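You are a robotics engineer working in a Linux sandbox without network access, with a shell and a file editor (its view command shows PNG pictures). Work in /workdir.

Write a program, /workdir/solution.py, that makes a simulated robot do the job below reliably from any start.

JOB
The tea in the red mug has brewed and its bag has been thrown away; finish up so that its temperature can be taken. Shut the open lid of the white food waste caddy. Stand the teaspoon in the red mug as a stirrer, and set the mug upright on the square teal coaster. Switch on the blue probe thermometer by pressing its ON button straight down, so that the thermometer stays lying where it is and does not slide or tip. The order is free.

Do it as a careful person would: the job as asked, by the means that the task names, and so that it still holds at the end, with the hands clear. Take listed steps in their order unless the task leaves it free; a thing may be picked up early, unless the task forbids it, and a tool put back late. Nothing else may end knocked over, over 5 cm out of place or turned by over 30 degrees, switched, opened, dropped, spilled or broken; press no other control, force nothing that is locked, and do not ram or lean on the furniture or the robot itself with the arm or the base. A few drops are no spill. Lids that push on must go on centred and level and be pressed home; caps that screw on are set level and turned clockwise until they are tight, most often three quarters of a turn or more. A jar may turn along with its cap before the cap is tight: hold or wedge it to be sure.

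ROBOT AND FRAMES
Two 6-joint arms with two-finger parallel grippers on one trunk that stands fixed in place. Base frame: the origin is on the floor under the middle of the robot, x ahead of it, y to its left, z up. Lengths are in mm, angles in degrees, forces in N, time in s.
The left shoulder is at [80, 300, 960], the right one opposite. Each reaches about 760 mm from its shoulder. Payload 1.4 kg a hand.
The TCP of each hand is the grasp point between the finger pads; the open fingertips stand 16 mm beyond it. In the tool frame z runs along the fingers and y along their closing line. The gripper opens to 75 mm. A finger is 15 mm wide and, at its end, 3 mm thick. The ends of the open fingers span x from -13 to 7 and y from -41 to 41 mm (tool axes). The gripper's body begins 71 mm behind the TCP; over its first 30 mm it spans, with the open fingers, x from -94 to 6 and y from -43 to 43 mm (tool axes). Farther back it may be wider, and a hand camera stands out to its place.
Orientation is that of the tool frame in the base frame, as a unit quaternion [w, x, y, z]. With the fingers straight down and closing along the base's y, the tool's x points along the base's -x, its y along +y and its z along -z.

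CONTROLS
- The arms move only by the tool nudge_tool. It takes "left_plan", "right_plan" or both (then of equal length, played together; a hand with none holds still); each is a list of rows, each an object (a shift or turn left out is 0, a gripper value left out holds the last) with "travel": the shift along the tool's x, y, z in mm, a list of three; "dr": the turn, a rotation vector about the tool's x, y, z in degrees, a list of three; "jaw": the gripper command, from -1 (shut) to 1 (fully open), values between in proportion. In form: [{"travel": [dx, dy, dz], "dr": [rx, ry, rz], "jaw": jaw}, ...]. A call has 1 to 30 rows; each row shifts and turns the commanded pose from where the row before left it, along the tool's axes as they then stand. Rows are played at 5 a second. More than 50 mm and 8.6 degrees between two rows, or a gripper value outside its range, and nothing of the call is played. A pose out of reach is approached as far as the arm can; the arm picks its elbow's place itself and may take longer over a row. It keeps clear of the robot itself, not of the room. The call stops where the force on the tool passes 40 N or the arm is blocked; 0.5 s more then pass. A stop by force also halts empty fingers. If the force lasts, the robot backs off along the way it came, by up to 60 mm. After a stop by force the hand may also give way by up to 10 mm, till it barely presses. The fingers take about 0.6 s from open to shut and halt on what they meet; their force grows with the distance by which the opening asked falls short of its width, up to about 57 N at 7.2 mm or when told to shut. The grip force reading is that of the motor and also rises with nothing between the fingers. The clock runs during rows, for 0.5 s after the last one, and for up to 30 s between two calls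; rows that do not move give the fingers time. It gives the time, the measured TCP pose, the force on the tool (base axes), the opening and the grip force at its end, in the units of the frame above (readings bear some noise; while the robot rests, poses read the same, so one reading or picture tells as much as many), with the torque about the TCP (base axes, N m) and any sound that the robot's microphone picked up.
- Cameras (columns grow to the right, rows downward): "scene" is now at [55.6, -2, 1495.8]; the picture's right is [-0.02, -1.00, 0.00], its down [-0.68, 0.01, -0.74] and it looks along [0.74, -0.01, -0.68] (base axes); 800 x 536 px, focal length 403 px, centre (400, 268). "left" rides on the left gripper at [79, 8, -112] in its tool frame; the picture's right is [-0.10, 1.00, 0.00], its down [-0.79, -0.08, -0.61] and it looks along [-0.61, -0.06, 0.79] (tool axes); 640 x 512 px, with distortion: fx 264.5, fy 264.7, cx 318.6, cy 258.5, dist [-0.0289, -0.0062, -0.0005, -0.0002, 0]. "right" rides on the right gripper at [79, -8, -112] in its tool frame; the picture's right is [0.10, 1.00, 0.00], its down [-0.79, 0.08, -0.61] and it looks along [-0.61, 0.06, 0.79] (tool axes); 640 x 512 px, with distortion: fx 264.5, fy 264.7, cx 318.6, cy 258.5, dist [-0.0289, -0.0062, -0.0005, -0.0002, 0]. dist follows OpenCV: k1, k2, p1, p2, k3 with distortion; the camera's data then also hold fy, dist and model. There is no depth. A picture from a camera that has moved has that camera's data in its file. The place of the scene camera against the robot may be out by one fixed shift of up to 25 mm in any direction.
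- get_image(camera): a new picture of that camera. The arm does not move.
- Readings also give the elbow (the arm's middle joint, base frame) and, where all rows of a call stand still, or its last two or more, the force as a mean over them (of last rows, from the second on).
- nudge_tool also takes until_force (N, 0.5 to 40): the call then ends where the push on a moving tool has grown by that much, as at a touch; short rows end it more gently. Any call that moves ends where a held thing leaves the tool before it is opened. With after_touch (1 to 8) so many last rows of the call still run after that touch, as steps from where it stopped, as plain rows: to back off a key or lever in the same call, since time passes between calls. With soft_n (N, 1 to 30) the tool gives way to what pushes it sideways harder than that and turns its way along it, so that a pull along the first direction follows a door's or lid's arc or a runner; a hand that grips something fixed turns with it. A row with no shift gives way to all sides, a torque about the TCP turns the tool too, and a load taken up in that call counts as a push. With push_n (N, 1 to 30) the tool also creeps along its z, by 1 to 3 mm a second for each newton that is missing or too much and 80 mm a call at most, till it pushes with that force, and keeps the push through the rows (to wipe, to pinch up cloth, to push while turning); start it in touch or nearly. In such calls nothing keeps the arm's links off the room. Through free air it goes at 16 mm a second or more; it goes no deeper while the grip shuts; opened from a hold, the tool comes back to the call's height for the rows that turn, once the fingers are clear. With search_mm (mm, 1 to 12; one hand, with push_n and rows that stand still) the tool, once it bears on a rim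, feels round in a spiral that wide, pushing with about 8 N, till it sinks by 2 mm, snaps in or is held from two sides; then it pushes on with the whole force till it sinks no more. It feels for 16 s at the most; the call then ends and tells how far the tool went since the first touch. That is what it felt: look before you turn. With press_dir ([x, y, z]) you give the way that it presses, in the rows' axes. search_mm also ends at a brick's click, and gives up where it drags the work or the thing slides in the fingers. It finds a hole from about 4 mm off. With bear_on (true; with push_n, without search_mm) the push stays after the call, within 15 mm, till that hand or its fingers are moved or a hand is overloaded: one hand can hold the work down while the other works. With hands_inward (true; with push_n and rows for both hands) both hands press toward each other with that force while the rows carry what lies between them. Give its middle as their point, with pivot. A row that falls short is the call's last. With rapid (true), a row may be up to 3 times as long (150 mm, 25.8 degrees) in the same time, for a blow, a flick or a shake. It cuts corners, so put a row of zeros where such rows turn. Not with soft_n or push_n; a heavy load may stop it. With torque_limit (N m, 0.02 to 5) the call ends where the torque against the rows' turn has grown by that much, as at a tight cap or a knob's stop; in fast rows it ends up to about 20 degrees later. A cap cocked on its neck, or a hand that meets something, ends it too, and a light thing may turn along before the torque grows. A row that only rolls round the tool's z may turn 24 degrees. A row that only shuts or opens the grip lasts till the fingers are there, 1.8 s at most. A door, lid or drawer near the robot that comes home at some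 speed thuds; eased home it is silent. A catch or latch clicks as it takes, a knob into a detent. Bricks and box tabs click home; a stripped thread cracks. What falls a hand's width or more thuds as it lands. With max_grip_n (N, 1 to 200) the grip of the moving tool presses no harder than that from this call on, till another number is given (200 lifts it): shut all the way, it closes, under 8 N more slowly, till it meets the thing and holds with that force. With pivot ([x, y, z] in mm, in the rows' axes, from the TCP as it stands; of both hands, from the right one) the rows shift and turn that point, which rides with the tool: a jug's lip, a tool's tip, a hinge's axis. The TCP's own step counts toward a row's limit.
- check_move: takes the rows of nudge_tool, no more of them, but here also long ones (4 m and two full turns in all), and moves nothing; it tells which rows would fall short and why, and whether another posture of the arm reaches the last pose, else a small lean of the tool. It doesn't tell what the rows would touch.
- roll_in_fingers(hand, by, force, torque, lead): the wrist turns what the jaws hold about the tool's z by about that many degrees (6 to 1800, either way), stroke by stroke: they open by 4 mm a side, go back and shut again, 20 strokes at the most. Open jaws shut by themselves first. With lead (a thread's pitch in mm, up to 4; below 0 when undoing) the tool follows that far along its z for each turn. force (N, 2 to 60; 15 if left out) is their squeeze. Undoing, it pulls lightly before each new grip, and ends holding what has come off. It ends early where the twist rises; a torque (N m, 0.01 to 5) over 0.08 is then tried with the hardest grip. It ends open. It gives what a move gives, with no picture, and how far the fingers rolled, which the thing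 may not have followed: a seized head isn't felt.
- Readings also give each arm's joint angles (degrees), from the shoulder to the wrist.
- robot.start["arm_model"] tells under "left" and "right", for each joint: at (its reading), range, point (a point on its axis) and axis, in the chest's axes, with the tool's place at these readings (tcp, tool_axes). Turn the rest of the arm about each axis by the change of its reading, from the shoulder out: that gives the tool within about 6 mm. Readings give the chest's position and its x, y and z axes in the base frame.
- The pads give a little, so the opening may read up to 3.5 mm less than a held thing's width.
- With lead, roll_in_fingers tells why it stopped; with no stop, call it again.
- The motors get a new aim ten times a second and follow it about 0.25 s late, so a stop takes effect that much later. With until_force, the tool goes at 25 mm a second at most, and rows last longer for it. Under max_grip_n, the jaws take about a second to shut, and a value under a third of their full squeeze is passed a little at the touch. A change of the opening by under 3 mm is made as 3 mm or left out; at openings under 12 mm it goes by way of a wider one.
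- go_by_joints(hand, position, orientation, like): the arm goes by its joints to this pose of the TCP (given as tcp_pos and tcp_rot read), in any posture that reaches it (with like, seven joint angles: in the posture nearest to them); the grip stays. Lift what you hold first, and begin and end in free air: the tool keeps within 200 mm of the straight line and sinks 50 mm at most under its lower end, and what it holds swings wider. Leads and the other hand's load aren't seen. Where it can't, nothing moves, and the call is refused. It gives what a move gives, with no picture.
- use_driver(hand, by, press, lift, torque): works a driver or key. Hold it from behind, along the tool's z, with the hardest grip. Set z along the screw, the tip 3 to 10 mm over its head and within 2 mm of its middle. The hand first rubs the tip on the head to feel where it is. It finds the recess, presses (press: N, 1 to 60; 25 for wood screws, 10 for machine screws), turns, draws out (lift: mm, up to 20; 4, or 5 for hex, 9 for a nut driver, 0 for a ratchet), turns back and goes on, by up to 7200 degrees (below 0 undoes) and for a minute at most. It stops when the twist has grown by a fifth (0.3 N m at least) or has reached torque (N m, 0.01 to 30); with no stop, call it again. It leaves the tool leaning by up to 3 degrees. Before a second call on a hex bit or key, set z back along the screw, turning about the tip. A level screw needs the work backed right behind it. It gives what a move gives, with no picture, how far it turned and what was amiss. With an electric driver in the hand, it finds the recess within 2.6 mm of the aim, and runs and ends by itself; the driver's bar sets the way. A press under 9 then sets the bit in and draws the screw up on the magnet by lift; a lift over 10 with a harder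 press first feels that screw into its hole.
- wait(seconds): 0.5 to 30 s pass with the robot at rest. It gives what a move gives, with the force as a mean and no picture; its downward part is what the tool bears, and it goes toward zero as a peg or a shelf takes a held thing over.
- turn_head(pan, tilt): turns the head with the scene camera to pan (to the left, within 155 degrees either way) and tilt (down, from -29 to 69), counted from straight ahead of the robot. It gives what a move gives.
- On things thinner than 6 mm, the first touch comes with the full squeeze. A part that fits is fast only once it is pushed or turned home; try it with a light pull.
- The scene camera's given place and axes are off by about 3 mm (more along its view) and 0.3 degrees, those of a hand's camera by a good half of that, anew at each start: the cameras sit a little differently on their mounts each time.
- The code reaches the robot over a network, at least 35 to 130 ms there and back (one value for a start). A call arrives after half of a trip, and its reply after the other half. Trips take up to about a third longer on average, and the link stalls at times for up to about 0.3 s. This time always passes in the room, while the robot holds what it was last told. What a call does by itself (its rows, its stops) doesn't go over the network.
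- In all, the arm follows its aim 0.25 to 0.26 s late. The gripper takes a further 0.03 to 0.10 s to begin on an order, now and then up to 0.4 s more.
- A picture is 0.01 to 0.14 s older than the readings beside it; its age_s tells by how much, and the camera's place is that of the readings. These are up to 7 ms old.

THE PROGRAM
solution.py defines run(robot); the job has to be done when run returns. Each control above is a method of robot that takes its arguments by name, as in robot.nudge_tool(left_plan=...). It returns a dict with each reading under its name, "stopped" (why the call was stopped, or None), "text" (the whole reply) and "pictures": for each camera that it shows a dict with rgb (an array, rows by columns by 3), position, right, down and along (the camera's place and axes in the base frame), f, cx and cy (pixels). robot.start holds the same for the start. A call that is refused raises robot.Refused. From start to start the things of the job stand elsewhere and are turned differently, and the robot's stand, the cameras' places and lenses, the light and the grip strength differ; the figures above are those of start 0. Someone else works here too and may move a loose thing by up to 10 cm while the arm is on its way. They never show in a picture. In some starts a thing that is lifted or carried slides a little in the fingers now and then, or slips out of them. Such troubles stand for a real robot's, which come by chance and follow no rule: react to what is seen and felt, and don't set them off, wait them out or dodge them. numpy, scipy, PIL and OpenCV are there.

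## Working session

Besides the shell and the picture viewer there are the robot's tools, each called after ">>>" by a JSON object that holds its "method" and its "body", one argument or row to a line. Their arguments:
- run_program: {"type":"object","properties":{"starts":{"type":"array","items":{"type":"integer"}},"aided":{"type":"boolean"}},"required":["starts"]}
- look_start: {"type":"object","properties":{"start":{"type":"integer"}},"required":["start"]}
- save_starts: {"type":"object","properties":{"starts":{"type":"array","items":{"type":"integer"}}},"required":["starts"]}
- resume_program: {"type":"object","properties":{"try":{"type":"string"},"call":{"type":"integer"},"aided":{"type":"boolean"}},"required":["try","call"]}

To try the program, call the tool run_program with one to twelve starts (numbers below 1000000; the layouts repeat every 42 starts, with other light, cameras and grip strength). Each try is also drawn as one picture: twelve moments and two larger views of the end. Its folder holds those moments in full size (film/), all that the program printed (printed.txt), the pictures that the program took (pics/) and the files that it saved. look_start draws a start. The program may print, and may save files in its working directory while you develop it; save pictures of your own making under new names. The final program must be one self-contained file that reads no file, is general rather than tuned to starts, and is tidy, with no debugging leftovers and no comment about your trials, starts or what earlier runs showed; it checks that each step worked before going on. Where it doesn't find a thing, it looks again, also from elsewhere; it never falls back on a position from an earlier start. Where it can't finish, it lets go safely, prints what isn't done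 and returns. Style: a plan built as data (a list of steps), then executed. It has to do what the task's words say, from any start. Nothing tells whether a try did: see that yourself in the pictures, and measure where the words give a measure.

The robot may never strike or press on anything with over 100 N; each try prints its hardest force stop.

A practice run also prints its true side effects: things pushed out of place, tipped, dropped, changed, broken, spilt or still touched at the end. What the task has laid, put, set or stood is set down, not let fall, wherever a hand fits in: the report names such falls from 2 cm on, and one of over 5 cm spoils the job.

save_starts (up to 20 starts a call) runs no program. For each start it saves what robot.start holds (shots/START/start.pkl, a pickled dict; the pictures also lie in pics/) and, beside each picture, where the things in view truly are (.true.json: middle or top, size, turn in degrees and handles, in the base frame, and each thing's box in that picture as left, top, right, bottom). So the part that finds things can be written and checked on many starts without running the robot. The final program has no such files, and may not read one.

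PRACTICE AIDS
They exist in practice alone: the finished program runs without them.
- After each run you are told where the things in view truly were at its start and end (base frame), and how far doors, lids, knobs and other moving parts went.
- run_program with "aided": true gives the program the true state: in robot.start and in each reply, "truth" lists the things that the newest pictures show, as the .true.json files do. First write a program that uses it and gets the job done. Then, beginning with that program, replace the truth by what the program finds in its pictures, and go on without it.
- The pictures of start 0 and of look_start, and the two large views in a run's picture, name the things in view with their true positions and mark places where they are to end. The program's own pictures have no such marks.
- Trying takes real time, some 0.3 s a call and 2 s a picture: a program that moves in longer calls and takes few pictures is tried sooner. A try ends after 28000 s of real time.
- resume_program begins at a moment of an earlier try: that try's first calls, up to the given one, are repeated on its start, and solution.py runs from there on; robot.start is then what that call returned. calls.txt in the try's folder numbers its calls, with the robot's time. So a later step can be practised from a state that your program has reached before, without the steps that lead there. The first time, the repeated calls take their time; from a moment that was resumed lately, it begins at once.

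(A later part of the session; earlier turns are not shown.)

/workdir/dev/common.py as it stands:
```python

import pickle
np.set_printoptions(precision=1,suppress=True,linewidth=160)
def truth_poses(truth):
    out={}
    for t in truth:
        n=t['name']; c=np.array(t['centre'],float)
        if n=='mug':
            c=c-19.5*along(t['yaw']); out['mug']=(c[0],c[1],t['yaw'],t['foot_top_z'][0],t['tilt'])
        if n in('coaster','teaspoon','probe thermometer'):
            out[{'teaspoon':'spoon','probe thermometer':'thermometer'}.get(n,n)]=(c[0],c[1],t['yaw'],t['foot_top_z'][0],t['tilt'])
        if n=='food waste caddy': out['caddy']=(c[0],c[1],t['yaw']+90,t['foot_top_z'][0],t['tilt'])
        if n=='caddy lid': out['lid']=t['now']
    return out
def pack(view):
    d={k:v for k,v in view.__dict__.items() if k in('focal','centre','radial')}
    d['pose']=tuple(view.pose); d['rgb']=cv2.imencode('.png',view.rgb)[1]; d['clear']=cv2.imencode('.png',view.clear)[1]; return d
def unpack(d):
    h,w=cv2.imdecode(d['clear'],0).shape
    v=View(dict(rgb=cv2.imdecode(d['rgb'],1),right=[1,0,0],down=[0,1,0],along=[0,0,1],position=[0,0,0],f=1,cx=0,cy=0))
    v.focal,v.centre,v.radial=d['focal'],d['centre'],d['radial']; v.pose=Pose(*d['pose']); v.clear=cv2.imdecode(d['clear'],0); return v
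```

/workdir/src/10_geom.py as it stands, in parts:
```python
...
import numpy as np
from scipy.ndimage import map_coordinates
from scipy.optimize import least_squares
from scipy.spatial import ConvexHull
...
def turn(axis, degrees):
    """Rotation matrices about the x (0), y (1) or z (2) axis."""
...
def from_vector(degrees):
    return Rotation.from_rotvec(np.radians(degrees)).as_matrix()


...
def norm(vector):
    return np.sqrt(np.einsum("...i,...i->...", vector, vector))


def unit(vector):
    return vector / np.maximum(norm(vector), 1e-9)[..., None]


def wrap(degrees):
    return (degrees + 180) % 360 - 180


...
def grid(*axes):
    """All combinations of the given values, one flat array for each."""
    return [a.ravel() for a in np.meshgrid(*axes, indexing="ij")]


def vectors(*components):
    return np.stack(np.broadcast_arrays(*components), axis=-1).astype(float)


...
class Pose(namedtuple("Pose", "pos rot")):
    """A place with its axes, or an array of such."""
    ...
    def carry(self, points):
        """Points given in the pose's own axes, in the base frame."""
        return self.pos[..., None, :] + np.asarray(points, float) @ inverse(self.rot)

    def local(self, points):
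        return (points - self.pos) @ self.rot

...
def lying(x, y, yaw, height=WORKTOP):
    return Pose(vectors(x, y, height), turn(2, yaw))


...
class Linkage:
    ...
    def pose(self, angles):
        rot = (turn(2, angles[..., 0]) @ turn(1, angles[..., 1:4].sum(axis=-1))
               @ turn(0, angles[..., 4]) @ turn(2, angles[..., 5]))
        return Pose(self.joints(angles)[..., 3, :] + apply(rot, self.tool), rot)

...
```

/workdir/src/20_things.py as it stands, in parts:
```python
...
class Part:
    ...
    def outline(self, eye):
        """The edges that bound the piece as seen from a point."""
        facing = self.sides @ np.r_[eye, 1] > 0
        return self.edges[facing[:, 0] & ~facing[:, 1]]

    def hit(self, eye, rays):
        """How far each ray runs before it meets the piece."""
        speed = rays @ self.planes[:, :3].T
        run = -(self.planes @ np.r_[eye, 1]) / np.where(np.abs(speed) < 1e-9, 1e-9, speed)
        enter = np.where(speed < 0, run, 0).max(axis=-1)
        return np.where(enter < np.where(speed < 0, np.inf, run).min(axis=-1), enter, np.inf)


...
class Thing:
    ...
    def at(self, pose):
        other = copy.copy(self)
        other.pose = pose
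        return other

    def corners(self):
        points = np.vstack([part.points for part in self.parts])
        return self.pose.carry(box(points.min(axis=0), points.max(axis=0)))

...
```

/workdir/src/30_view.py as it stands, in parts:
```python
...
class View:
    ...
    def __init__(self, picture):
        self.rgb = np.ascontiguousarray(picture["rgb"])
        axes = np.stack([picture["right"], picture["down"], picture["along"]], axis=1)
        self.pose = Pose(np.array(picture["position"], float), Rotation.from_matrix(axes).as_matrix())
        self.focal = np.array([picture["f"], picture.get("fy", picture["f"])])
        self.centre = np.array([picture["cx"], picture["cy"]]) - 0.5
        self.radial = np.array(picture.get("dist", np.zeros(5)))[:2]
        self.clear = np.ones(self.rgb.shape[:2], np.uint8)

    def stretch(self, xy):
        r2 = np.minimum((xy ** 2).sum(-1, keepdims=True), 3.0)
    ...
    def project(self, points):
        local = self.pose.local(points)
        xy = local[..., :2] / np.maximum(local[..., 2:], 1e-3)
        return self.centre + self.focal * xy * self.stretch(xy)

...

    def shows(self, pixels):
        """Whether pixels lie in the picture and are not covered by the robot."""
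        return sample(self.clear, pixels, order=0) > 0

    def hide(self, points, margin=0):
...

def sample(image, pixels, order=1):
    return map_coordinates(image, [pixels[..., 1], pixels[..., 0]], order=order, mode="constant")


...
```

>>> {"method": "run_program", "body": {
  "starts": [7,11,17,19,22,30],
  "aided": true
}}

```text
start 7: the program ran to its end; ended at 119 s after 46 calls; force stops 0; side effects: none; picture: runs/011_start7/film.png
truly, at the start (base frame, mm): caddy lid middle [758.0, 250.0, 1155.0], turned to 75.0 degrees (shut 0.0, open 75.0); probe thermometer button middle [538.0, -48.0, 918.0], slid to -0.0 (shut 0.0, open 3.0); teaspoon middle [453.0, 20.0, 905.0], turned 120.0 degrees; mug middle [710.0, 94.0, 946.0], turned -176.0 degrees; coaster middle [699.0, -172.0, 903.0], turned 59.0 degrees; probe thermometer middle [541.0, -139.0, 908.0], turned -88.0 degrees; cleaning cloth middle [571.0, 565.0, 906.0], its own corners [[543.0, 692.0, 904.0], [508.0, 456.0, 904.0], [511.0, 455.0, 906.0], [545.0, 689.0, 906.0]], 56% lying open; food waste caddy middle [710.0, 250.0, 1008.0], turned -90.0 degrees
truly, at the end (base frame, mm): caddy lid middle [758.0, 250.0, 1155.0], turned to 75.0 degrees (shut 0.0, open 75.0); probe thermometer button middle [538.0, -48.0, 918.0], slid to -0.0 (shut 0.0, open 3.0); teaspoon middle [453.0, 20.0, 905.0], turned 120.0 degrees; mug middle [710.0, 94.0, 946.0], turned -176.0 degrees; coaster middle [699.0, -172.0, 903.0], turned 59.0 degrees; probe thermometer middle [541.0, -139.0, 908.0], turned -88.0 degrees; cleaning cloth middle [571.0, 565.0, 906.0], its own corners [[543.0, 692.0, 904.0], [508.0, 456.0, 904.0], [511.0, 455.0, 906.0], [545.0, 689.0, 906.0]], 56%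 lying open
truly, parts that move: caddy lid turns from 0 (shut) to 75 (open) degrees: 75 at the start, 75 to 75 on the way, 75 at the end; probe thermometer button slides from 0 (shut) to 3 (open) mm: -0 at the start, -0 to -0 on the way, -0 at the end
[0.  0.1 0.1] [-0.1  0.   0.  -1.6  0.7  2.7]
[0.1 0.1 0.2] [-0.1  0.   0.   1.4  0.4  2.3]

start 11: the program crashed; ended at 31 s after 18 calls; force stops 0; side effects: none; picture: runs/011_start11/film.png
truly, at the start (base frame, mm): caddy lid middle [708.0, 0.0, 1155.0], turned to 75.0 degrees (shut 0.0, open 75.0); probe thermometer button middle [536.0, -359.0, 918.0], slid to -0.0 (shut 0.0, open 3.0); teaspoon middle [426.0, -104.0, 905.0], turned 89.0 degrees; mug middle [584.0, -193.0, 946.0], turned -1.0 degrees; coaster middle [723.0, -272.0, 903.0], turned -97.0 degrees; probe thermometer middle [486.0, -436.0, 908.0], turned -123.0 degrees; cleaning cloth middle [521.0, 315.0, 906.0], its own corners [[493.0, 442.0, 904.0], [458.0, 206.0, 904.0], [461.0, 205.0, 906.0], [495.0, 439.0, 906.0]], 56% lying open; dishwasher door middle [430.0, 250.0, 520.0], turned to -0.0 degrees (shut 0.0, open 88.0); end cupboard door middle [409.0, -337.0, 511.0], turned to 0.0 degrees (shut 0.0, open 105.0); dish cloth middle [732.0, 398.0, 905.0], its own corners [[622.0, 503.0, 906.0], [635.0, 286.0, 904.0], [835.0, 297.0, 906.0], [822.0, 513.0, 904.0]], 100% lying open
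truly, at the end (base frame, mm): caddy lid middle [708.0, 0.0, 1155.0], turned to 75.0 degrees (shut 0.0, open 75.0); probe thermometer button middle [536.0, -359.0, 918.0], slid to -0.0 (shut 0.0, open 3.0); teaspoon middle [426.0, -104.0, 905.0], turned 89.0 degrees; mug middle [584.0, -193.0, 946.0], turned -1.0 degrees; coaster middle [723.0, -272.0, 903.0], turned -97.0 degrees; probe thermometer middle [486.0, -436.0, 908.0], turned -123.0 degrees; cleaning cloth middle [521.0, 315.0, 906.0], its own corners [[493.0, 442.0, 904.0], [458.0, 206.0, 904.0], [461.0, 205.0, 906.0], [495.0, 439.0, 906.0]], 56% lying open
truly, parts that move: caddy lid turns from 0 (shut) to 75 (open) degrees: 75 at the start, 75 to 75 on the way, 75 at the end; probe thermometer button slides from 0 (shut) to 3 (open) mm: -0 at the start, -0 to -0 on the way, -0 at the end; dishwasher door turns from 0 (shut) to 88 (open) degrees: -0 at the start, -0 to -0 on the way, -0 at the end; end cupboard door turns from 0 (shut) to 105 (open) degrees: 0 at the start, 0 to 0 on the way, 0 at the end
[0.2 0.2 0.3] [-0.2  0.   0.   1.  -2.8  1.1]
[0.1 0.2 0.3] [-0.   0.   0.   3.6  1.  -3.9]
Traceback (most recent call last):
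  File "solution.py", line 737, in run
    for n,t in S.things.items(): t.pose=lying(*T[n][:4])
                                               ~^^^
KeyError: 'caddy'

start 17: the program ran to its end; ended at 115 s after 47 calls; force stops 0; side effects: none; picture: runs/011_start17/film.png
truly, at the start (base frame, mm): caddy lid middle [708.0, 300.0, 1155.0], turned to 75.0 degrees (shut 0.0, open 75.0); probe thermometer button middle [568.0, -115.0, 918.0], slid to -0.0 (shut 0.0, open 3.0); teaspoon middle [391.0, 89.0, 905.0], turned -90.0 degrees; mug middle [523.0, 117.0, 946.0], turned 117.0 degrees; coaster middle [696.0, -163.0, 903.0], turned -83.0 degrees; probe thermometer middle [477.0, -119.0, 908.0], turned -178.0 degrees; food waste caddy middle [660.0, 300.0, 1008.0], turned -90.0 degrees; cleaning cloth middle [521.0, 615.0, 906.0], its own corners [[493.0, 742.0, 904.0], [458.0, 506.0, 904.0], [461.0, 505.0, 906.0], [495.0, 739.0, 906.0]], 56% lying open
truly, at the end (base frame, mm): caddy lid middle [708.0, 300.0, 1155.0], turned to 75.0 degrees (shut 0.0, open 75.0); probe thermometer button middle [568.0, -115.0, 918.0], slid to -0.0 (shut 0.0, open 3.0); teaspoon middle [391.0, 89.0, 905.0], turned -90.0 degrees; mug middle [523.0, 117.0, 946.0], turned 117.0 degrees; coaster middle [696.0, -163.0, 903.0], turned -83.0 degrees; probe thermometer middle [477.0, -119.0, 908.0], turned -178.0 degrees; cleaning cloth middle [521.0, 615.0, 906.0], its own corners [[493.0, 742.0, 904.0], [458.0, 506.0, 904.0], [461.0, 505.0, 906.0], [495.0, 739.0, 906.0]], 56% lying open; food waste caddy middle [660.0, 300.0, 1008.0], turned -90.0 degrees
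truly, parts that move: caddy lid turns from 0 (shut) to 75 (open) degrees: 75 at the start, 75 to 75 on the way, 75 at the end; probe thermometer button slides from 0 (shut) to 3 (open) mm: -0 at the start, -0 to -0 on the way, -0 at the end
[0.3 0.3 0.3] [ 0.2  0.   0.  -0.1 -0.8 -0.6]
[0.1 0.2 0.3] [-0.2  0.   0.   2.   0.2  2.3]

start 19: the program ran to its end; ended at 133 s after 50 calls; force stops 0; side effects: none; picture: runs/011_start19/film.png
truly, at the start (base frame, mm): caddy lid middle [758.0, 250.0, 1155.0], turned to 75.0 degrees (shut 0.0, open 75.0); probe thermometer button middle [508.0, -132.0, 918.0], slid to -0.0 (shut 0.0, open 3.0); teaspoon middle [605.0, 71.0, 905.0], turned 160.0 degrees; mug middle [758.0, 44.0, 946.0], turned -58.0 degrees; coaster middle [701.0, -297.0, 903.0], turned 96.0 degrees; probe thermometer middle [507.0, -223.0, 908.0], turned -90.0 degrees; cleaning cloth middle [571.0, 565.0, 906.0], its own corners [[543.0, 692.0, 904.0], [508.0, 456.0, 904.0], [511.0, 455.0, 906.0], [545.0, 689.0, 906.0]], 56% lying open; food waste caddy middle [710.0, 250.0, 1008.0], turned -90.0 degrees
truly, at the end (base frame, mm): caddy lid middle [758.0, 250.0, 1155.0], turned to 75.0 degrees (shut 0.0, open 75.0); probe thermometer button middle [508.0, -132.0, 918.0], slid to -0.0 (shut 0.0, open 3.0); teaspoon middle [605.0, 71.0, 905.0], turned 160.0 degrees; mug middle [758.0, 44.0, 946.0], turned -58.0 degrees; coaster middle [701.0, -297.0, 903.0], turned 96.0 degrees; probe thermometer middle [507.0, -223.0, 908.0], turned -90.0 degrees; cleaning cloth middle [571.0, 565.0, 906.0], its own corners [[543.0, 692.0, 904.0], [508.0, 456.0, 904.0], [511.0, 455.0, 906.0], [545.0, 689.0, 906.0]], 56% lying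 open
truly, parts that move: caddy lid turns from 0 (shut) to 75 (open) degrees: 75 at the start, 75 to 75 on the way, 75 at the end; probe thermometer button slides from 0 (shut) to 3 (open) mm: -0 at the start, -0 to -0 on the way, -0 at the end
[0.2 0.3 0.3] [ 0.2  0.   0.   0.3  1.2 -3. ]
[0.1 0.2 0.4] [ 0.5  0.   0.   5.3  0.  -2.9]

start 22: the program ran to its end; ended at 105 s after 45 calls; force stops 0; side effects: none; picture: runs/011_start22/film.png
truly, at the start (base frame, mm): caddy lid middle [758.0, 350.0, 1155.0], turned to 75.0 degrees (shut 0.0, open 75.0); probe thermometer button middle [430.0, -108.0, 918.0], slid to -0.0 (shut 0.0, open 3.0); teaspoon middle [600.0, 119.0, 905.0], turned -168.0 degrees; mug middle [728.0, 167.0, 946.0], turned 93.0 degrees; coaster middle [743.0, -64.0, 903.0], turned -55.0 degrees; probe thermometer middle [491.0, -40.0, 908.0], turned 48.0 degrees; food waste caddy middle [710.0, 350.0, 1008.0], turned -90.0 degrees
truly, at the end (base frame, mm): caddy lid middle [758.0, 350.0, 1155.0], turned to 75.0 degrees (shut 0.0, open 75.0); probe thermometer button middle [430.0, -108.0, 918.0], slid to -0.0 (shut 0.0, open 3.0); teaspoon middle [600.0, 119.0, 905.0], turned -168.0 degrees; mug middle [728.0, 167.0, 946.0], turned 93.0 degrees; coaster middle [743.0, -64.0, 903.0], turned -55.0 degrees; probe thermometer middle [491.0, -40.0, 908.0], turned 48.0 degrees; cleaning cloth middle [571.0, 665.0, 906.0], its own corners [[543.0, 792.0, 904.0], [508.0, 556.0, 904.0], [511.0, 555.0, 906.0], [545.0, 789.0, 906.0]], 56% lying open
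truly, parts that move: caddy lid turns from 0 (shut) to 75 (open) degrees: 75 at the start, 75 to 75 on the way, 75 at the end; probe thermometer button slides from 0 (shut) to 3 (open) mm: -0 at the start, -0 to -0 on the way, -0 at the end
[0.  0.  0.1] [ 0.1  0.   0.  -1.7 -0.4 -3.1]
[0.1 0.2 0.2] [-0.3  0.   0.   2.3  2.3 -0.6]

start 30: the program ran to its end; ended at 116 s after 46 calls; force stops 0; side effects: none; picture: runs/011_start30/film.png
truly, at the start (base frame, mm): caddy lid middle [708.0, 300.0, 1155.0], turned to 75.0 degrees (shut 0.0, open 75.0); probe thermometer button middle [383.0, -156.0, 918.0], slid to -0.0 (shut 0.0, open 3.0); teaspoon middle [436.0, 8.0, 905.0], turned 29.0 degrees; mug middle [592.0, -53.0, 946.0], turned 45.0 degrees; coaster middle [695.0, -242.0, 903.0], turned 9.0 degrees; probe thermometer middle [472.0, -177.0, 908.0], turned -13.0 degrees; food waste caddy middle [660.0, 300.0, 1008.0], turned -90.0 degrees; cleaning cloth middle [521.0, 615.0, 906.0], its own corners [[493.0, 742.0, 904.0], [458.0, 506.0, 904.0], [461.0, 505.0, 906.0], [495.0, 739.0, 906.0]], 56% lying open
truly, at the end (base frame, mm): caddy lid middle [708.0, 300.0, 1155.0], turned to 75.0 degrees (shut 0.0, open 75.0); probe thermometer button middle [383.0, -156.0, 918.0], slid to -0.0 (shut 0.0, open 3.0); teaspoon middle [512.0, 65.0, 905.0], turned 30.0 degrees; mug middle [592.0, -53.0, 946.0], turned 45.0 degrees; coaster middle [695.0, -242.0, 903.0], turned 9.0 degrees; probe thermometer middle [472.0, -177.0, 908.0], turned -13.0 degrees; cleaning cloth middle [521.0, 615.0, 906.0], its own corners [[493.0, 742.0, 904.0], [458.0, 506.0, 904.0], [461.0, 505.0, 906.0], [495.0, 739.0, 906.0]], 56% lying open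; food waste caddy middle [660.0, 300.0, 1008.0], turned -90.0 degrees
truly, parts that move: caddy lid turns from 0 (shut) to 75 (open) degrees: 75 at the start, 75 to 75 on the way, 75 at the end; probe thermometer button slides from 0 (shut) to 3 (open) mm: -0 at the start, -0 to -0 on the way, -0 at the end
[0.1 0.3 0.3] [ 0.1  0.   0.   1.5 -0.2  0.7]
[0.1 0.1 0.4] [-0.3  0.   0.  -4.4 -0.1 -0.9]
```

```bash
cd /workdir && cat > dev/lib.py <<'E'
import glob,pickle,json,sys,time
for f in sorted(glob.glob('/workdir/src/*.py')): exec(compile(open(f).read(),f,'exec'))
exec(open('/workdir/dev/common.py').read())
MAKE=dict(mug=make_mug,coaster=make_coaster,thermometer=make_thermometer,spoon=make_spoon,caddy=make_caddy)
def draw(im,view,thing,col=(0,255,255),s=1,off=(0,0)):
    eye=thing.pose.local(view.pose.pos)
    for p in thing.parts:
        for e in p.outline(eye):
            q=(view.project(thing.pose.carry(e))+.5-off)*s-.5
            if np.abs(q).max()<5000: cv2.line(im,tuple((q[0]*16).astype(int)),tuple((q[1]*16).astype(int)),col,1,cv2.LINE_AA,4)
def crop(view,thing,size=380,others=(),gamma=.7,pad=1.25,lines=True):
    q=view.project(thing.corners()); q=np.clip(q,-50,850); c=(q.min(0)+q.max(0))/2; r=(q.max(0)-q.min(0)).max()/2*pad; s=size/(2*r); off=c-r
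    M=np.array([[s,0,(.5-off[0])*s-.5],[0,s,(.5-off[1])*s-.5]])
    im=cv2.warpAffine((255*(view.rgb[...,::-1]/255.)**gamma).astype(np.uint8),M,(size,size),flags=cv2.INTER_CUBIC)
    if lines: draw(im,view,thing,(0,255,255),s,off)
    for o in others: draw(im,view,o,(255,0,255),s,off)
    return im
def sheet(ims,cols,out='/tmp/s.png'):
    while len(ims)%cols: ims.append(ims[0]*0)
    cv2.imwrite(out,np.vstack([np.hstack(ims[i:i+cols]) for i in range(0,len(ims),cols)]))
def label(im,t): cv2.putText(im,t,(3,13),0,.42,(0,255,0)); return im
E
python3 - <<'E'
exec(open('/workdir/dev/lib.py').read())
ims=[]
for s in (7,22):
    for cam,n,d,T in pickle.load(open(f'runs/011_start{s}/log.pkl','rb'))[1:]:
        ims.append(label(crop(unpack(d),MAKE[n]().at(lying(*T[n][:4])),320),f'{s} {cam}'))
sheet(ims,6)
E
```

```text
(no output)
```

View /tmp/s.png

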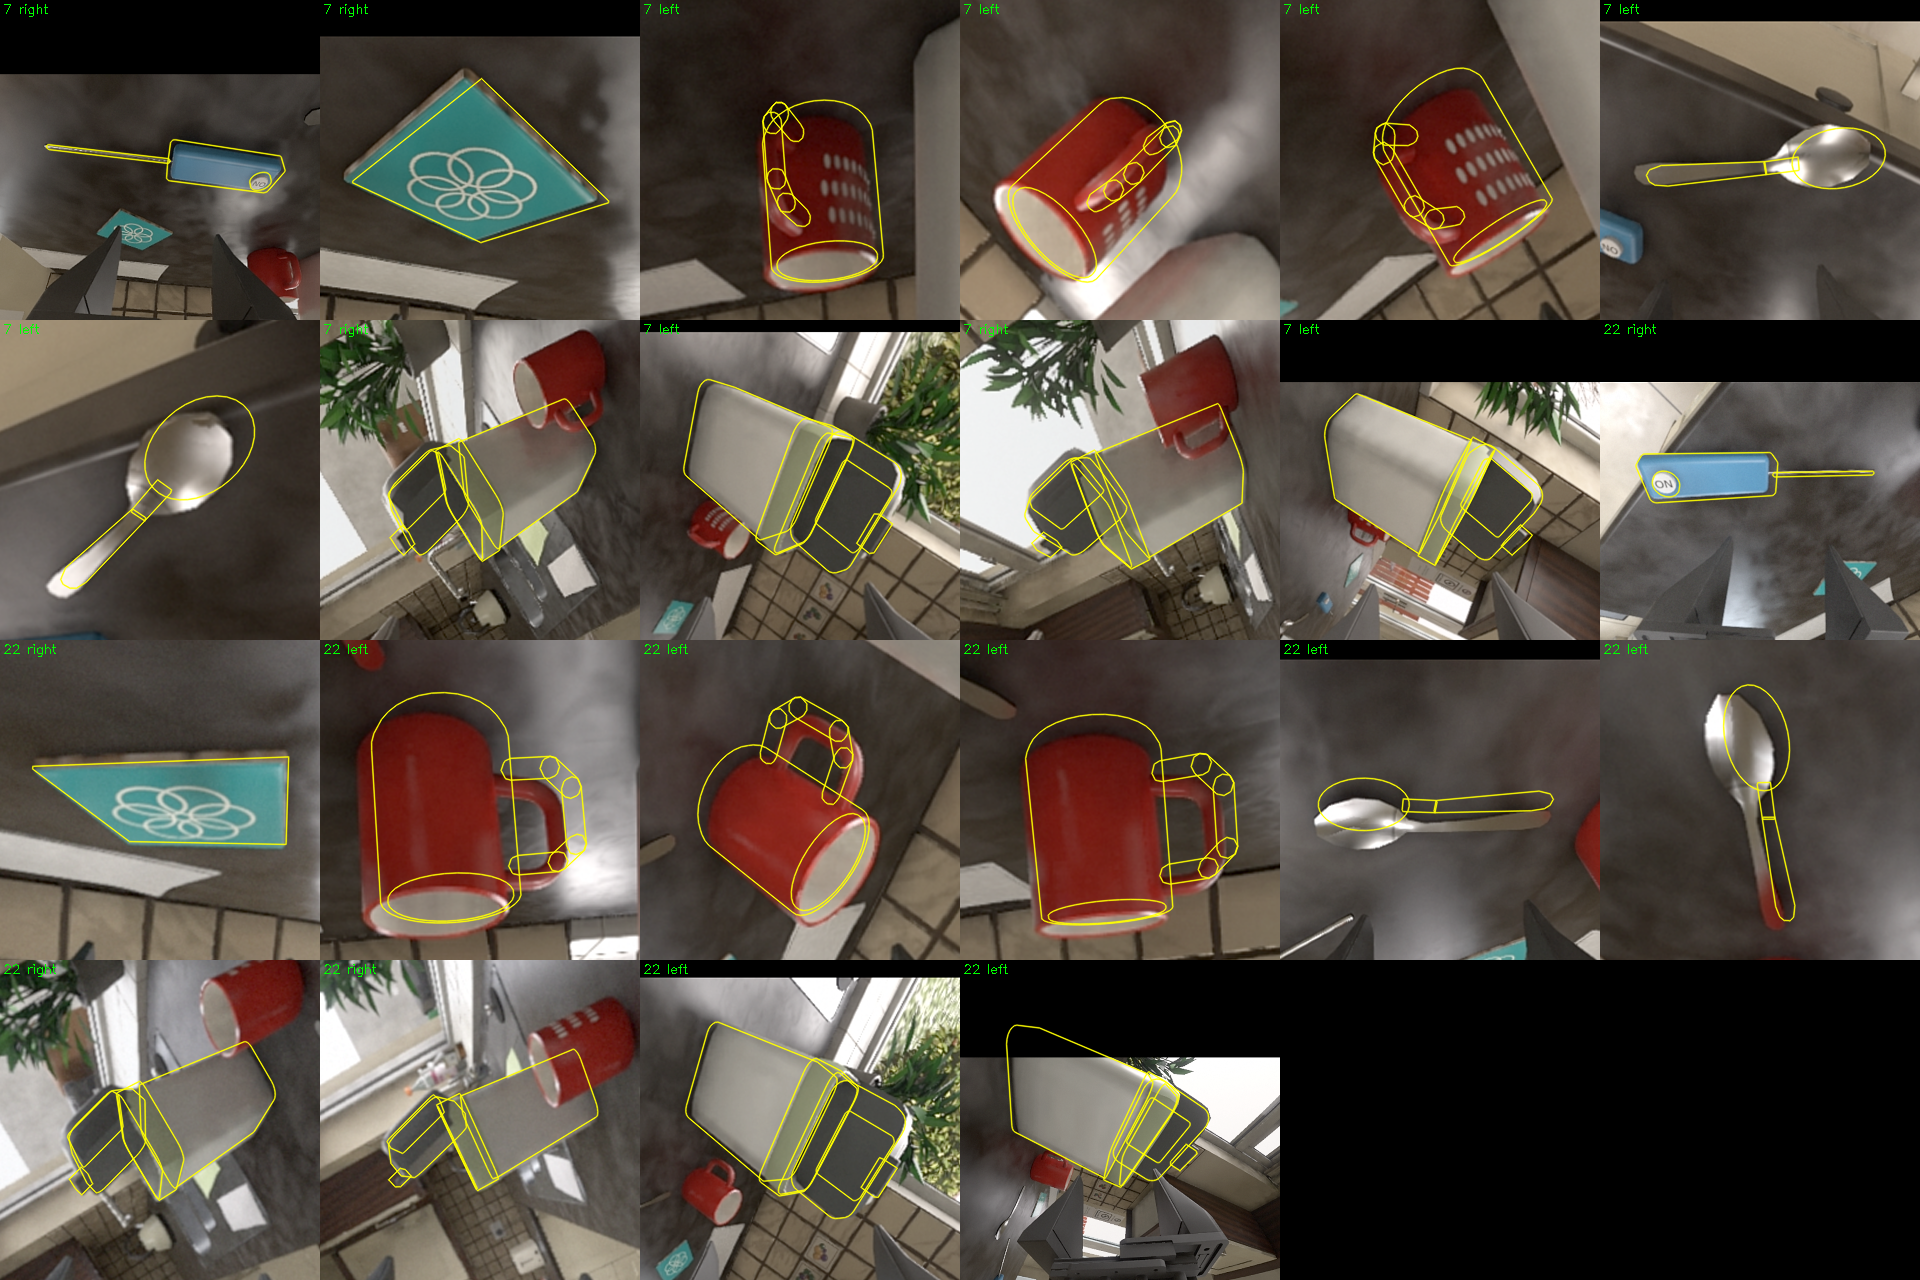

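```bash
cd /workdir && cat > src/40_see.py <<'E'


# ---------------------------------------------------------------- finding things in pictures

# How a colour stands out: weights of red, green and blue, scaled so that a clear edge gives a contrast of 1.
TINTS = {"red": [4, -2, -2], "teal": [-7, 3.5, 3.5], "blue": [-7, 0, 7], "green": [-9, 20, -11]}
# Ranges of hue and the least saturation, to find patches worth a closer look, with the height of their middle.
PATCHES = {"mug": (-8, 6, 130, 46), "coaster": (76, 97, 80, 6), "thermometer": (95, 112, 70, 12), "caddy": (28, 55, 35, 197)}

Contour = namedtuple("Contour", "points pixels normals tints")
Fix = namedtuple("Fix", "pose support seen doubt")


def contour(view, thing, others=(), spacing=3.0):
    """Points at which a thing's colours should end in a picture, with the outward normals there."""
    points, ahead, colours = [], [], []
    for part in thing.parts:
        edges = part.outline(thing.pose.local(view.pose.pos)).reshape(-1, 2, 3)
        ends = view.project(thing.pose.carry(edges))
        length = np.minimum(norm(ends[:, 1] - ends[:, 0]), 500)
        at = np.arange(spacing / 2, length.sum(), spacing)
        i = np.searchsorted(np.cumsum(length), at)
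        way = edges[i, 0] - edges[i, 1]
        points.append(edges[i, 1] + way * ((np.cumsum(length)[i] - at) / length[i])[:, None])
        ahead.append(points[-1] + 0.1 * unit(way))
        colours += [part.colour] * len(at)
    points, colours = np.vstack(points), np.array(colours)
    pixels = view.project(thing.pose.carry(points))
    normals = unit(view.project(thing.pose.carry(np.vstack(ahead))) - pixels)[:, ::-1] * [1, -1]
    rays = view.rays(pixels + np.array([-0.7, 0.7])[:, None, None] * normals)
    parts = [(t.pose, part) for t in (thing, *others) for part in t.parts]
    runs = [np.full(rays.shape[:2], 1e6)] + [part.hit(pose.local(view.pose.pos), rays @ pose.rot) for pose, part in parts]
    behind, before = np.array([""] + [part.colour for _, part in parts])[np.argmin(runs, axis=0)]
    normals *= np.where(behind == colours, 1, -1)[:, None]
    outside = np.where(behind == colours, before, behind)
    tints = np.array([TINTS.get(a, -np.array(TINTS.get(b, [0, 0, 0]))) for a, b in zip(colours, outside)]).reshape(-1, 3)
    keep = ((behind == colours) != (before == colours)) & view.shows(pixels - 3 * normals) & view.shows(pixels + 3 * normals)
    return Contour(points[keep], pixels[keep], normals[keep], tints[keep].astype(np.float32))


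def contrast(view, pixels, line, reach):
    """How much the picture changes across a contour, in the sense that its colours call for; 1 is a clear edge."""
    inner, outer = (view.colours(pixels + side * reach * line.normals) for side in (-1, 1))
    level = inner.sum(-1) + 30, outer.sum(-1) + 30
    tinted = ((inner - outer) * line.tints).sum(-1) / np.minimum(np.maximum(*level), 1.5 * np.minimum(*level) + 60)
    return np.where(line.tints.any(-1), tinted, np.abs(np.log(level[0] / level[1])) / 0.3)


def search(view, thing, others, turns, span, step):
    """Tries a thing at places and turns around its pose; gives the best pose and the score of each turn."""
    shifts = vectors(*grid(*[np.arange(-span, span + 0.1, step)] * 2, [0]))
    scale = view.focal[0] / norm(thing.pose.pos - view.pose.pos)
    poses, scores = [], []
    for angle in turns:
        pose = Pose(thing.pose.pos, turn(2, angle) @ thing.pose.rot)
        line = contour(view, thing.at(pose), others, max(3.0, step * scale))
        pixels = view.project(pose.carry(line.points) + shifts[:, None])
        value = np.clip(contrast(view, pixels, line, max(1.5, 0.7 * step * scale)), -0.2, 1) - 0.4
        score = (value * view.shows(pixels)).sum(axis=1)
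        poses.append(pose + shifts[score.argmax()])
        scores.append(score.max())
    return poses, np.array(scores)


def snap(view, thing, others, spread, reaches=(7, 4, 3, 2)):
    """Fits a thing's contour to the picture's edges. Spread tells how far it may shift and turn, in its own axes."""
    def moved(x):
        return thing.pose @ Pose(x[..., :3], from_vector(x[..., 3:]))

    x, firmness = np.zeros(6), np.diag(1.0 / np.square(spread))
    known = firmness
    for reach in reaches:
        line = contour(view, thing.at(moved(x)), others)
        if len(line.points) < 8:
            return Fix(thing.pose, 0.0, 0, np.array(spread, float))
        offsets = np.arange(-reach, reach + 0.1, 0.25)[:, None]
        inner, outer = (view.colours(line.pixels + (offsets[..., None] + side) * line.normals) for side in (-0.8, 0.8))
        slope = np.where(line.tints.any(-1), ((inner - outer) * line.tints).sum(-1), np.abs((inner - outer).sum(-1)))
        found = offsets[(slope * np.exp(-0.5 * (offsets / reach) ** 2)).argmax(axis=0)]
        edge = line.pixels + found * line.normals
        trust = np.clip(contrast(view, edge, line, 1.5), 0, 1) * (np.abs(found[:, 0]) < reach)
        for _ in range(4):
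            pixels = view.project(moved(x + 0.1 * np.eye(7, 6, -1)).carry(line.points))
            miss = ((pixels - edge) * line.normals).sum(-1)
            slopes, weight = (miss[1:] - miss[0]) / 0.1, 0.4 * trust / (1 + (miss[0] / (0.3 * reach)) ** 2)
            known = (slopes * weight) @ slopes.T + firmness
            x = x - np.linalg.solve(known, (slopes * weight) @ miss[0] + firmness @ x)
    support = np.clip(contrast(view, pixels[0], line, 1.5), 0, 1).mean()
    return Fix(moved(x), support, len(line.points), np.sqrt(np.diag(np.linalg.inv(known))))
E
python3 - <<'E'
import re
s=open('/workdir/src/30_view.py').read()
s=s.replace('''        self.clear = np.ones(self.rgb.shape[:2], np.uint8)
''','''        self.clear = np.ones(self.rgb.shape[:2], np.uint8)
        self.smooth = cv2.GaussianBlur(self.rgb.astype(np.float32), (0, 0), 0.6)
''')
s=s.replace('''    def shows(self, pixels):
        """Whether pixels lie in the picture and are not covered by the robot."""
        return sample(self.clear, pixels, order=0) > 0
''','''    def colours(self, pixels):
        return sample(self.smooth, pixels)

    def shows(self, pixels):
        """Whether pixels lie in the picture and are not covered by the robot."""
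        return sample(self.clear, pixels) > 0
''')
s=s.replace('''def sample(image, pixels, order=1):
    return map_coordinates(image, [pixels[..., 1], pixels[..., 0]], order=order, mode="constant")
''','''def sample(image, pixels):
    """The image's values at an array of pixels; zero outside."""
    shape = pixels.shape[:-1] + image.shape[2:]
    if not pixels.size:
        return np.zeros(shape)
    places = np.clip(pixels, -9, 9000).astype(np.float32).reshape(-1, pixels.shape[-2], 2)
    return cv2.remap(image, places, None, cv2.INTER_LINEAR).reshape(shape)
''')
open('/workdir/src/30_view.py','w').write(s)
s=open('/workdir/src/10_geom.py').read().replace('from scipy.ndimage import map_coordinates\n','')
open('/workdir/src/10_geom.py','w').write(s)
E
cat > dev/t_fit.py <<'E'
exec(open('/workdir/dev/lib.py').read())
ims=[]; want=sys.argv[1].split(',')
for s in (7,17,19,22,30):
    for cam,n,d,T in pickle.load(open(f'runs/011_start{s}/log.pkl','rb'))[1:]:
        if n not in want: continue
        v=unpack(d); th=MAKE[n]().at(lying(*T[n][:4])); oth=[MAKE[m]().at(lying(*T[m][:4])) for m in ('mug','caddy') if m!=n]
        t=time.time(); P,sc=search(v,th,oth,[0],16,2); f=snap(v,th.at(P[0]),oth,[30,30,12,.4,.4,10])
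        print(s,cam,n,'err',f.pose.pos-th.pose.pos,'yaw %.1f sup %.2f n %d'%(wrap(f.pose.yaw-th.pose.yaw),f.support,f.seen),f.doubt[[0,1,2,5]],'cam',v.pose.pos.round(),'%.2fs'%(time.time()-t))
        ims.append(label(crop(v,th.at(f.pose),int(sys.argv[2]),pad=1.0),f'{s} {cam}'))
sheet(ims,1920//int(sys.argv[2]))
E
python3 dev/t_fit.py mug,coaster,thermometer,spoon 274
```

```text
7 right thermometer err [ 16.8  12.6 -20. ] yaw -0.2 sup 0.81 n 252 [0.6 0.6 0.7 0.3] cam [ 418. -148. 1052.] 0.04s
7 right coaster err [ 3.6 -5.  -2.1] yaw -0.1 sup 1.00 n 160 [0.5 0.6 0.5 0.2] cam [ 531. -207. 1001.] 0.03s
7 left mug err [ 7.1 -7.4  4.6] yaw -0.2 sup 0.62 n 143 [1.5 0.7 0.9 0.5] cam [ 428.  181. 1108.] 0.03s
7 left mug err [ 7.1 -5.1  5.6] yaw -0.2 sup 0.57 n 139 [1.5 0.4 1.  0.7] cam [ 434.   48. 1129.] 0.03s
7 left mug err [ 8.2 -9.5  4.6] yaw -0.3 sup 0.70 n 130 [1.4 0.7 0.6 0.6] cam [ 460.  203. 1043.] 0.03s
7 left spoon err [ 0.9 -6.7  2.9] yaw 0.0 sup 0.98 n 155 [0.2 0.3 0.8 0.2] cam [ 372.   40. 1063.] 0.03s
7 left spoon err [-0.7 -4.9  6. ] yaw 0.3 sup 0.97 n 105 [1.1 0.4 1.1 0.3] cam [ 334.  130. 1037.] 0.02s
17 right thermometer err [  7.9  12.2 -11.2] yaw -0.1 sup 0.75 n 254 [0.4 0.5 0.8 0.2] cam [ 440. -209. 1072.] 0.04s
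17 right coaster err [2.6 2.6 2. ] yaw -0.3 sup 0.99 n 155 [0.2 0.6 0.3 0.3] cam [ 526. -200.  999.] 0.02s
17 left mug err [ 0.9 -5.   5.9] yaw -0.1 sup 0.71 n 284 [0.3 0.3 0.4 0.4] cam [ 370.  110. 1128.] 0.05s
17 left mug err [ 0.6 -4.6  5.6] yaw 0.2 sup 0.60 n 184 [1.  0.6 1.5 0.5] cam [ 336.  227. 1204.] 0.04s
17 left mug err [ 23.7 -22.8  -7.3] yaw -5.7 sup 0.64 n 127 [2.1 0.8 0.9 0.8] cam [ 303.  280. 1039.] 0.03s
17 left spoon err [-2.4 -3.5  7.5] yaw -0.8 sup 0.95 n 167 [0.4 0.5 0.8 0.3] cam [ 307.  123. 1059.] 0.03s
17 left spoon err [-1.  -1.8  9.5] yaw -0.6 sup 0.98 n 125 [0.4 0.7 2.  0.3] cam [ 313.   67. 1142.] 0.02s
19 right thermometer err [  4.7  10.2 -14.3] yaw -0.0 sup 0.86 n 264 [0.5 0.5 0.8 0.2] cam [ 409. -240. 1071.] 0.04s
19 right coaster err [-0.5 -1.9 -1.3] yaw -0.3 sup 0.97 n 164 [0.2 0.5 0.3 0.3] cam [ 529. -301.  999.] 0.02s
19 left mug err [ 5.9 -8.9  9.4] yaw -1.3 sup 0.64 n 148 [0.9 0.7 0.7 4.8] cam [ 499.  175. 1115.] 0.03s
19 left mug err [ 9.9 -6.3 10.8] yaw 0.9 sup 0.63 n 186 [0.7 1.  0.8 0.6] cam [ 468.   36. 1115.] 0.04s
19 right mug err [0.8 2.8 2.7] yaw 2.6 sup 0.62 n 208 [0.4 1.1 0.5 1. ] cam [ 512.  -78. 1038.] 0.04s
19 left spoon err [ 6.6 -8.4 10.4] yaw -1.1 sup 0.86 n 140 [0.4 0.6 0.9 0.3] cam [ 549.  172. 1042.] 0.02s
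19 left spoon err [ 6.  -1.5 11.1] yaw 0.9 sup 0.95 n 126 [0.5 0.7 1.2 0.3] cam [ 491.   21. 1070.] 0.02s
22 right thermometer err [  1.   -6.2 -15.5] yaw 0.0 sup 0.91 n 275 [0.2 0.3 0.6 0.2] cam [ 403.  -30. 1077.] 0.04s
22 right coaster err [3.6 0.9 0.4] yaw -0.3 sup 0.97 n 142 [0.3 0.8 0.3 0.4] cam [ 566. -124.  970.] 0.02s
22 left mug err [ 3.2 -9.7  7.6] yaw -2.6 sup 0.60 n 237 [0.3 0.7 0.5 0.8] cam [ 484.  151. 1081.] 0.04s
22 left mug err [ 4.4 -5.1  8.7] yaw 1.3 sup 0.73 n 200 [0.7 1.  0.8 0.8] cam [ 472.  276. 1131.] 0.03s
22 left mug err [ 6.4 -7.   5.7] yaw -2.1 sup 0.78 n 201 [0.4 0.9 0.4 1.4] cam [ 458.  222. 1038.] 0.03s
22 left spoon err [-1.5 -6.3  8.3] yaw -1.5 sup 0.87 n 150 [0.3 0.7 0.9 0.3] cam [ 515.  197. 1041.] 0.03s
22 left spoon err [-0.1 -5.7  9.6] yaw -0.4 sup 0.97 n 110 [1.  0.7 1.7 0.3] cam [ 438.  147. 1101.] 0.02s
30 right thermometer err [ -1.7   7.2 -12.7] yaw 0.2 sup 0.86 n 279 [0.2 0.2 0.7 0.2] cam [ 427. -226. 1085.] 0.04s
30 right coaster err [ 4.5 -1.5  0.3] yaw -0.6 sup 1.00 n 144 [0.6 0.2 0.5 0.3] cam [ 521. -281. 1054.] 0.02s
30 right mug err [3.8 6.9 3.8] yaw 1.7 sup 0.60 n 233 [0.4 0.3 0.4 0.6] cam [ 548. -189. 1136.] 0.04s
30 right mug err [3.  3.3 3.2] yaw 0.8 sup 0.66 n 152 [0.8 0.5 0.8 2.4] cam [ 352. -163. 1153.] 0.03s
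30 right mug err [7.4 3.7 2.8] yaw -0.2 sup 0.68 n 138 [1.  0.5 0.5 4.5] cam [ 340. -170. 1037.] 0.03s
30 left spoon err [-1.1 -0.7 -4.9] yaw -0.2 sup 0.99 n 122 [0.6 1.1 1.5 0.4] cam [ 313.   98. 1105.] 0.02s
30 left spoon err [14.2 10.1 -3.5] yaw 0.6 sup 0.36 n 161 [0.7 2.  1.8 0.6] cam [ 402.  139. 1020.] 0.02s
```

View /tmp/s.png

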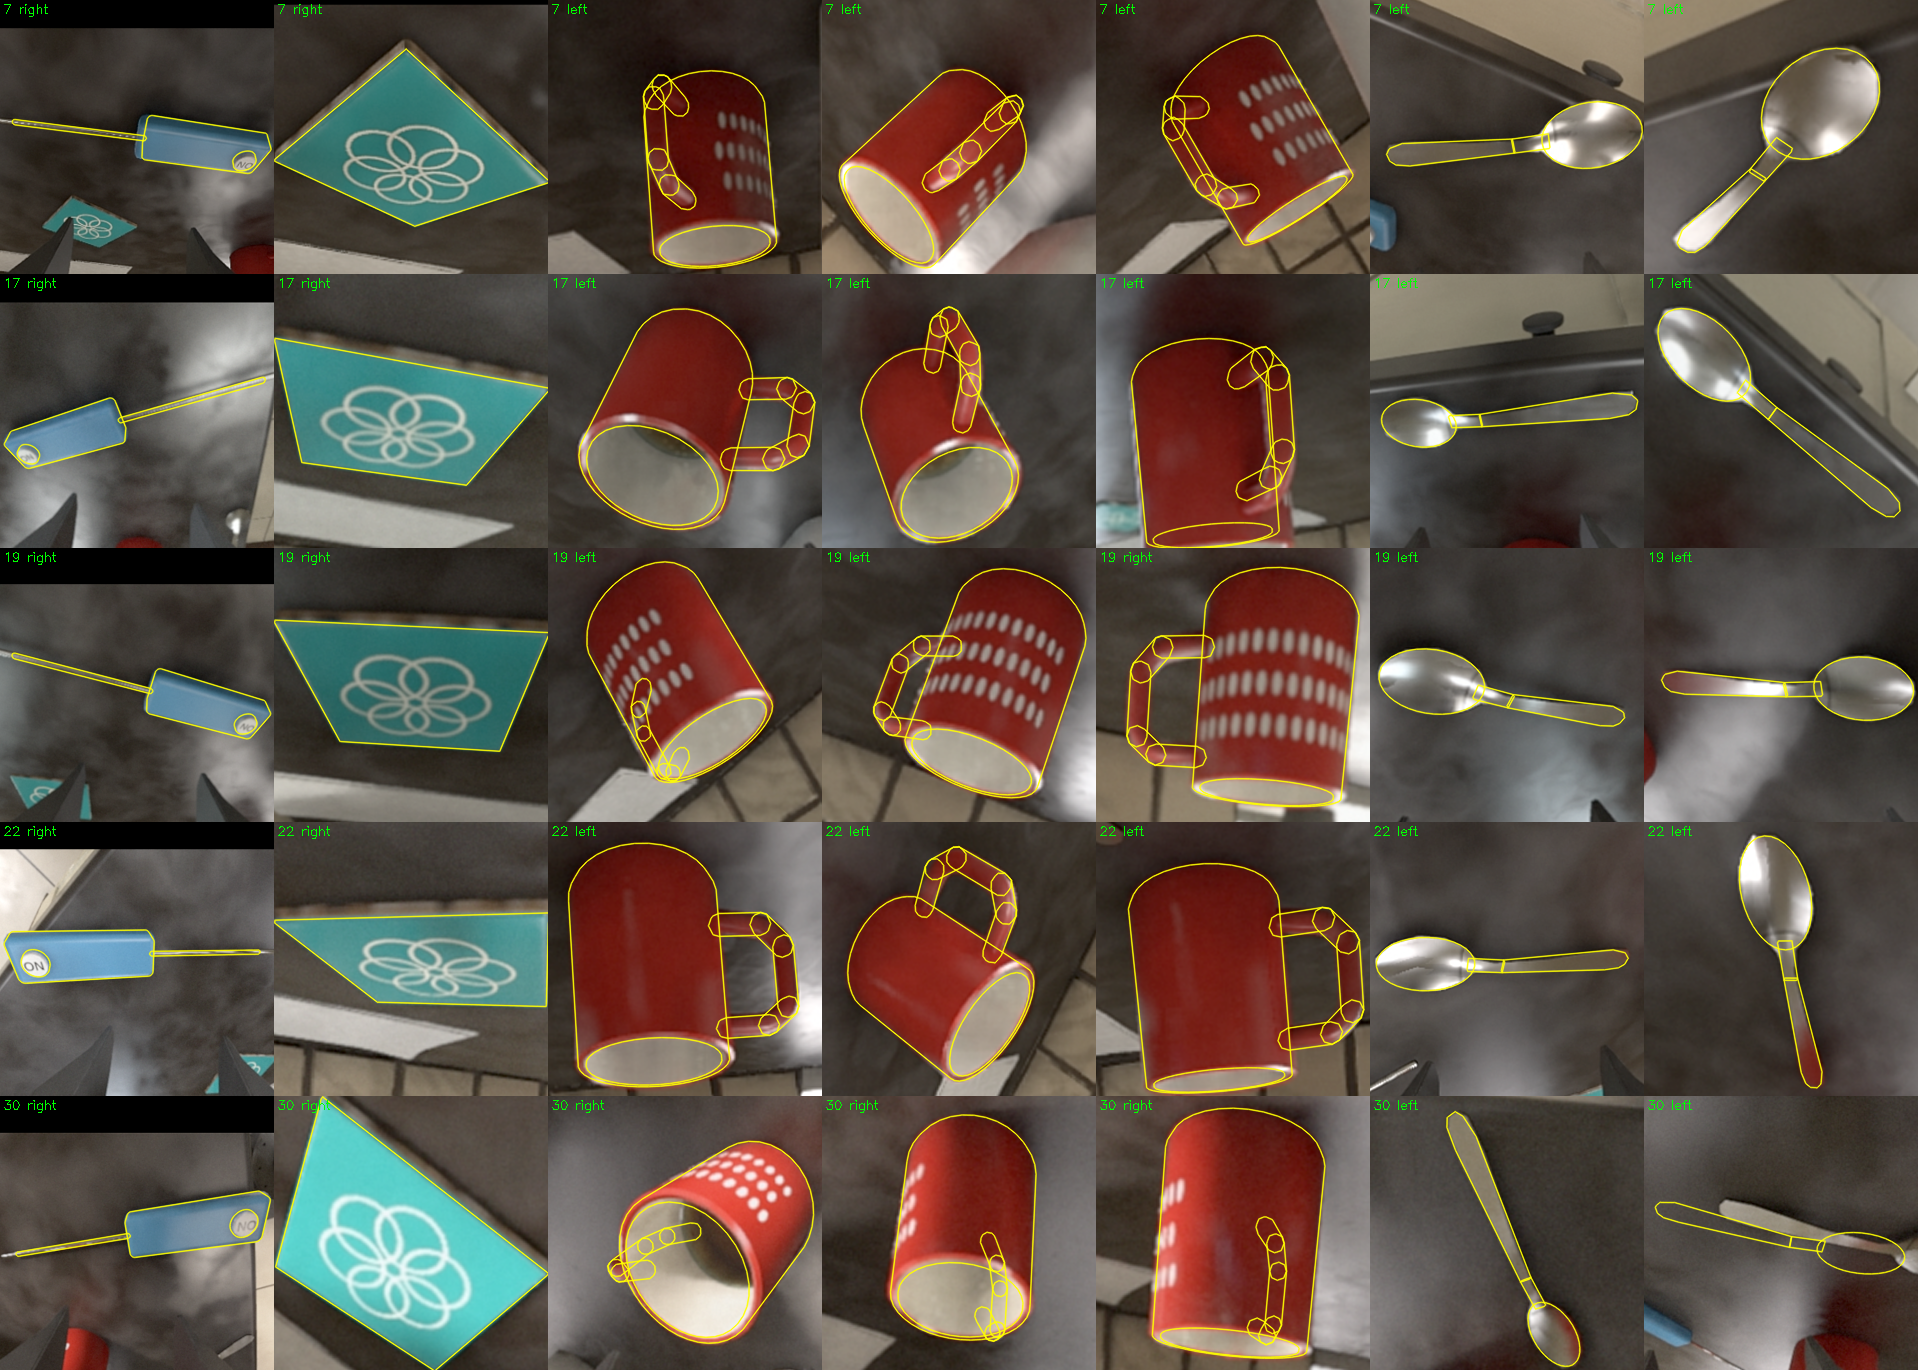

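```bash
cd /workdir && cat > /tmp/t.py <<'E'
exec(open('/workdir/dev/lib.py').read())
ims=[]
def rect(v,pose,z,xr,yr,s=4):
    X,Y=np.meshgrid(np.arange(*xr,1/s),np.arange(*yr,1/s)); P=pose.carry(vectors(X,Y,z).reshape(-1,3)).reshape(X.shape+(3,))
    im=np.ascontiguousarray((255*(sample(v.rgb,v.project(P))[...,::-1]/255.)**.7).astype(np.uint8))
    for x in range(-200,200,10):
        if xr[0]<x<xr[1]: cv2.line(im,((x-xr[0])*s,0),((x-xr[0])*s,12 if x%50 else 25),(0,255,255))
    for y in range(-200,200,10):
        if yr[0]<y<yr[1]: cv2.line(im,(0,(y-yr[0])*s),(12 if y%50 else 25,(y-yr[0])*s),(0,255,255))
    return im
for s,dz in ((7,-2),(17,2),(19,0),(22,0.4),(30,1.5)):
    cam,n,d,T=pickle.load(open(f'runs/011_start{s}/log.pkl','rb'))[1]; v=unpack(d); p=lying(*T[n][:4])+[0,0,dz]
    print(s,p.local(v.pose.pos))
    ims+= [rect(v,p,16,(-120,120),(-30,30)),rect(v,p,8,(-120,120),(-30,30))]
sheet(ims,2)
E
python3 /tmp/t.py
```

```text
7 [   5.1 -122.8  154.3]
17 [ 40.3  89.  169.8]
19 [ 16.6 -98.2 170.6]
22 [-51.2  71.7 176.2]
30 [-32.6 -57.4 183.8]
```

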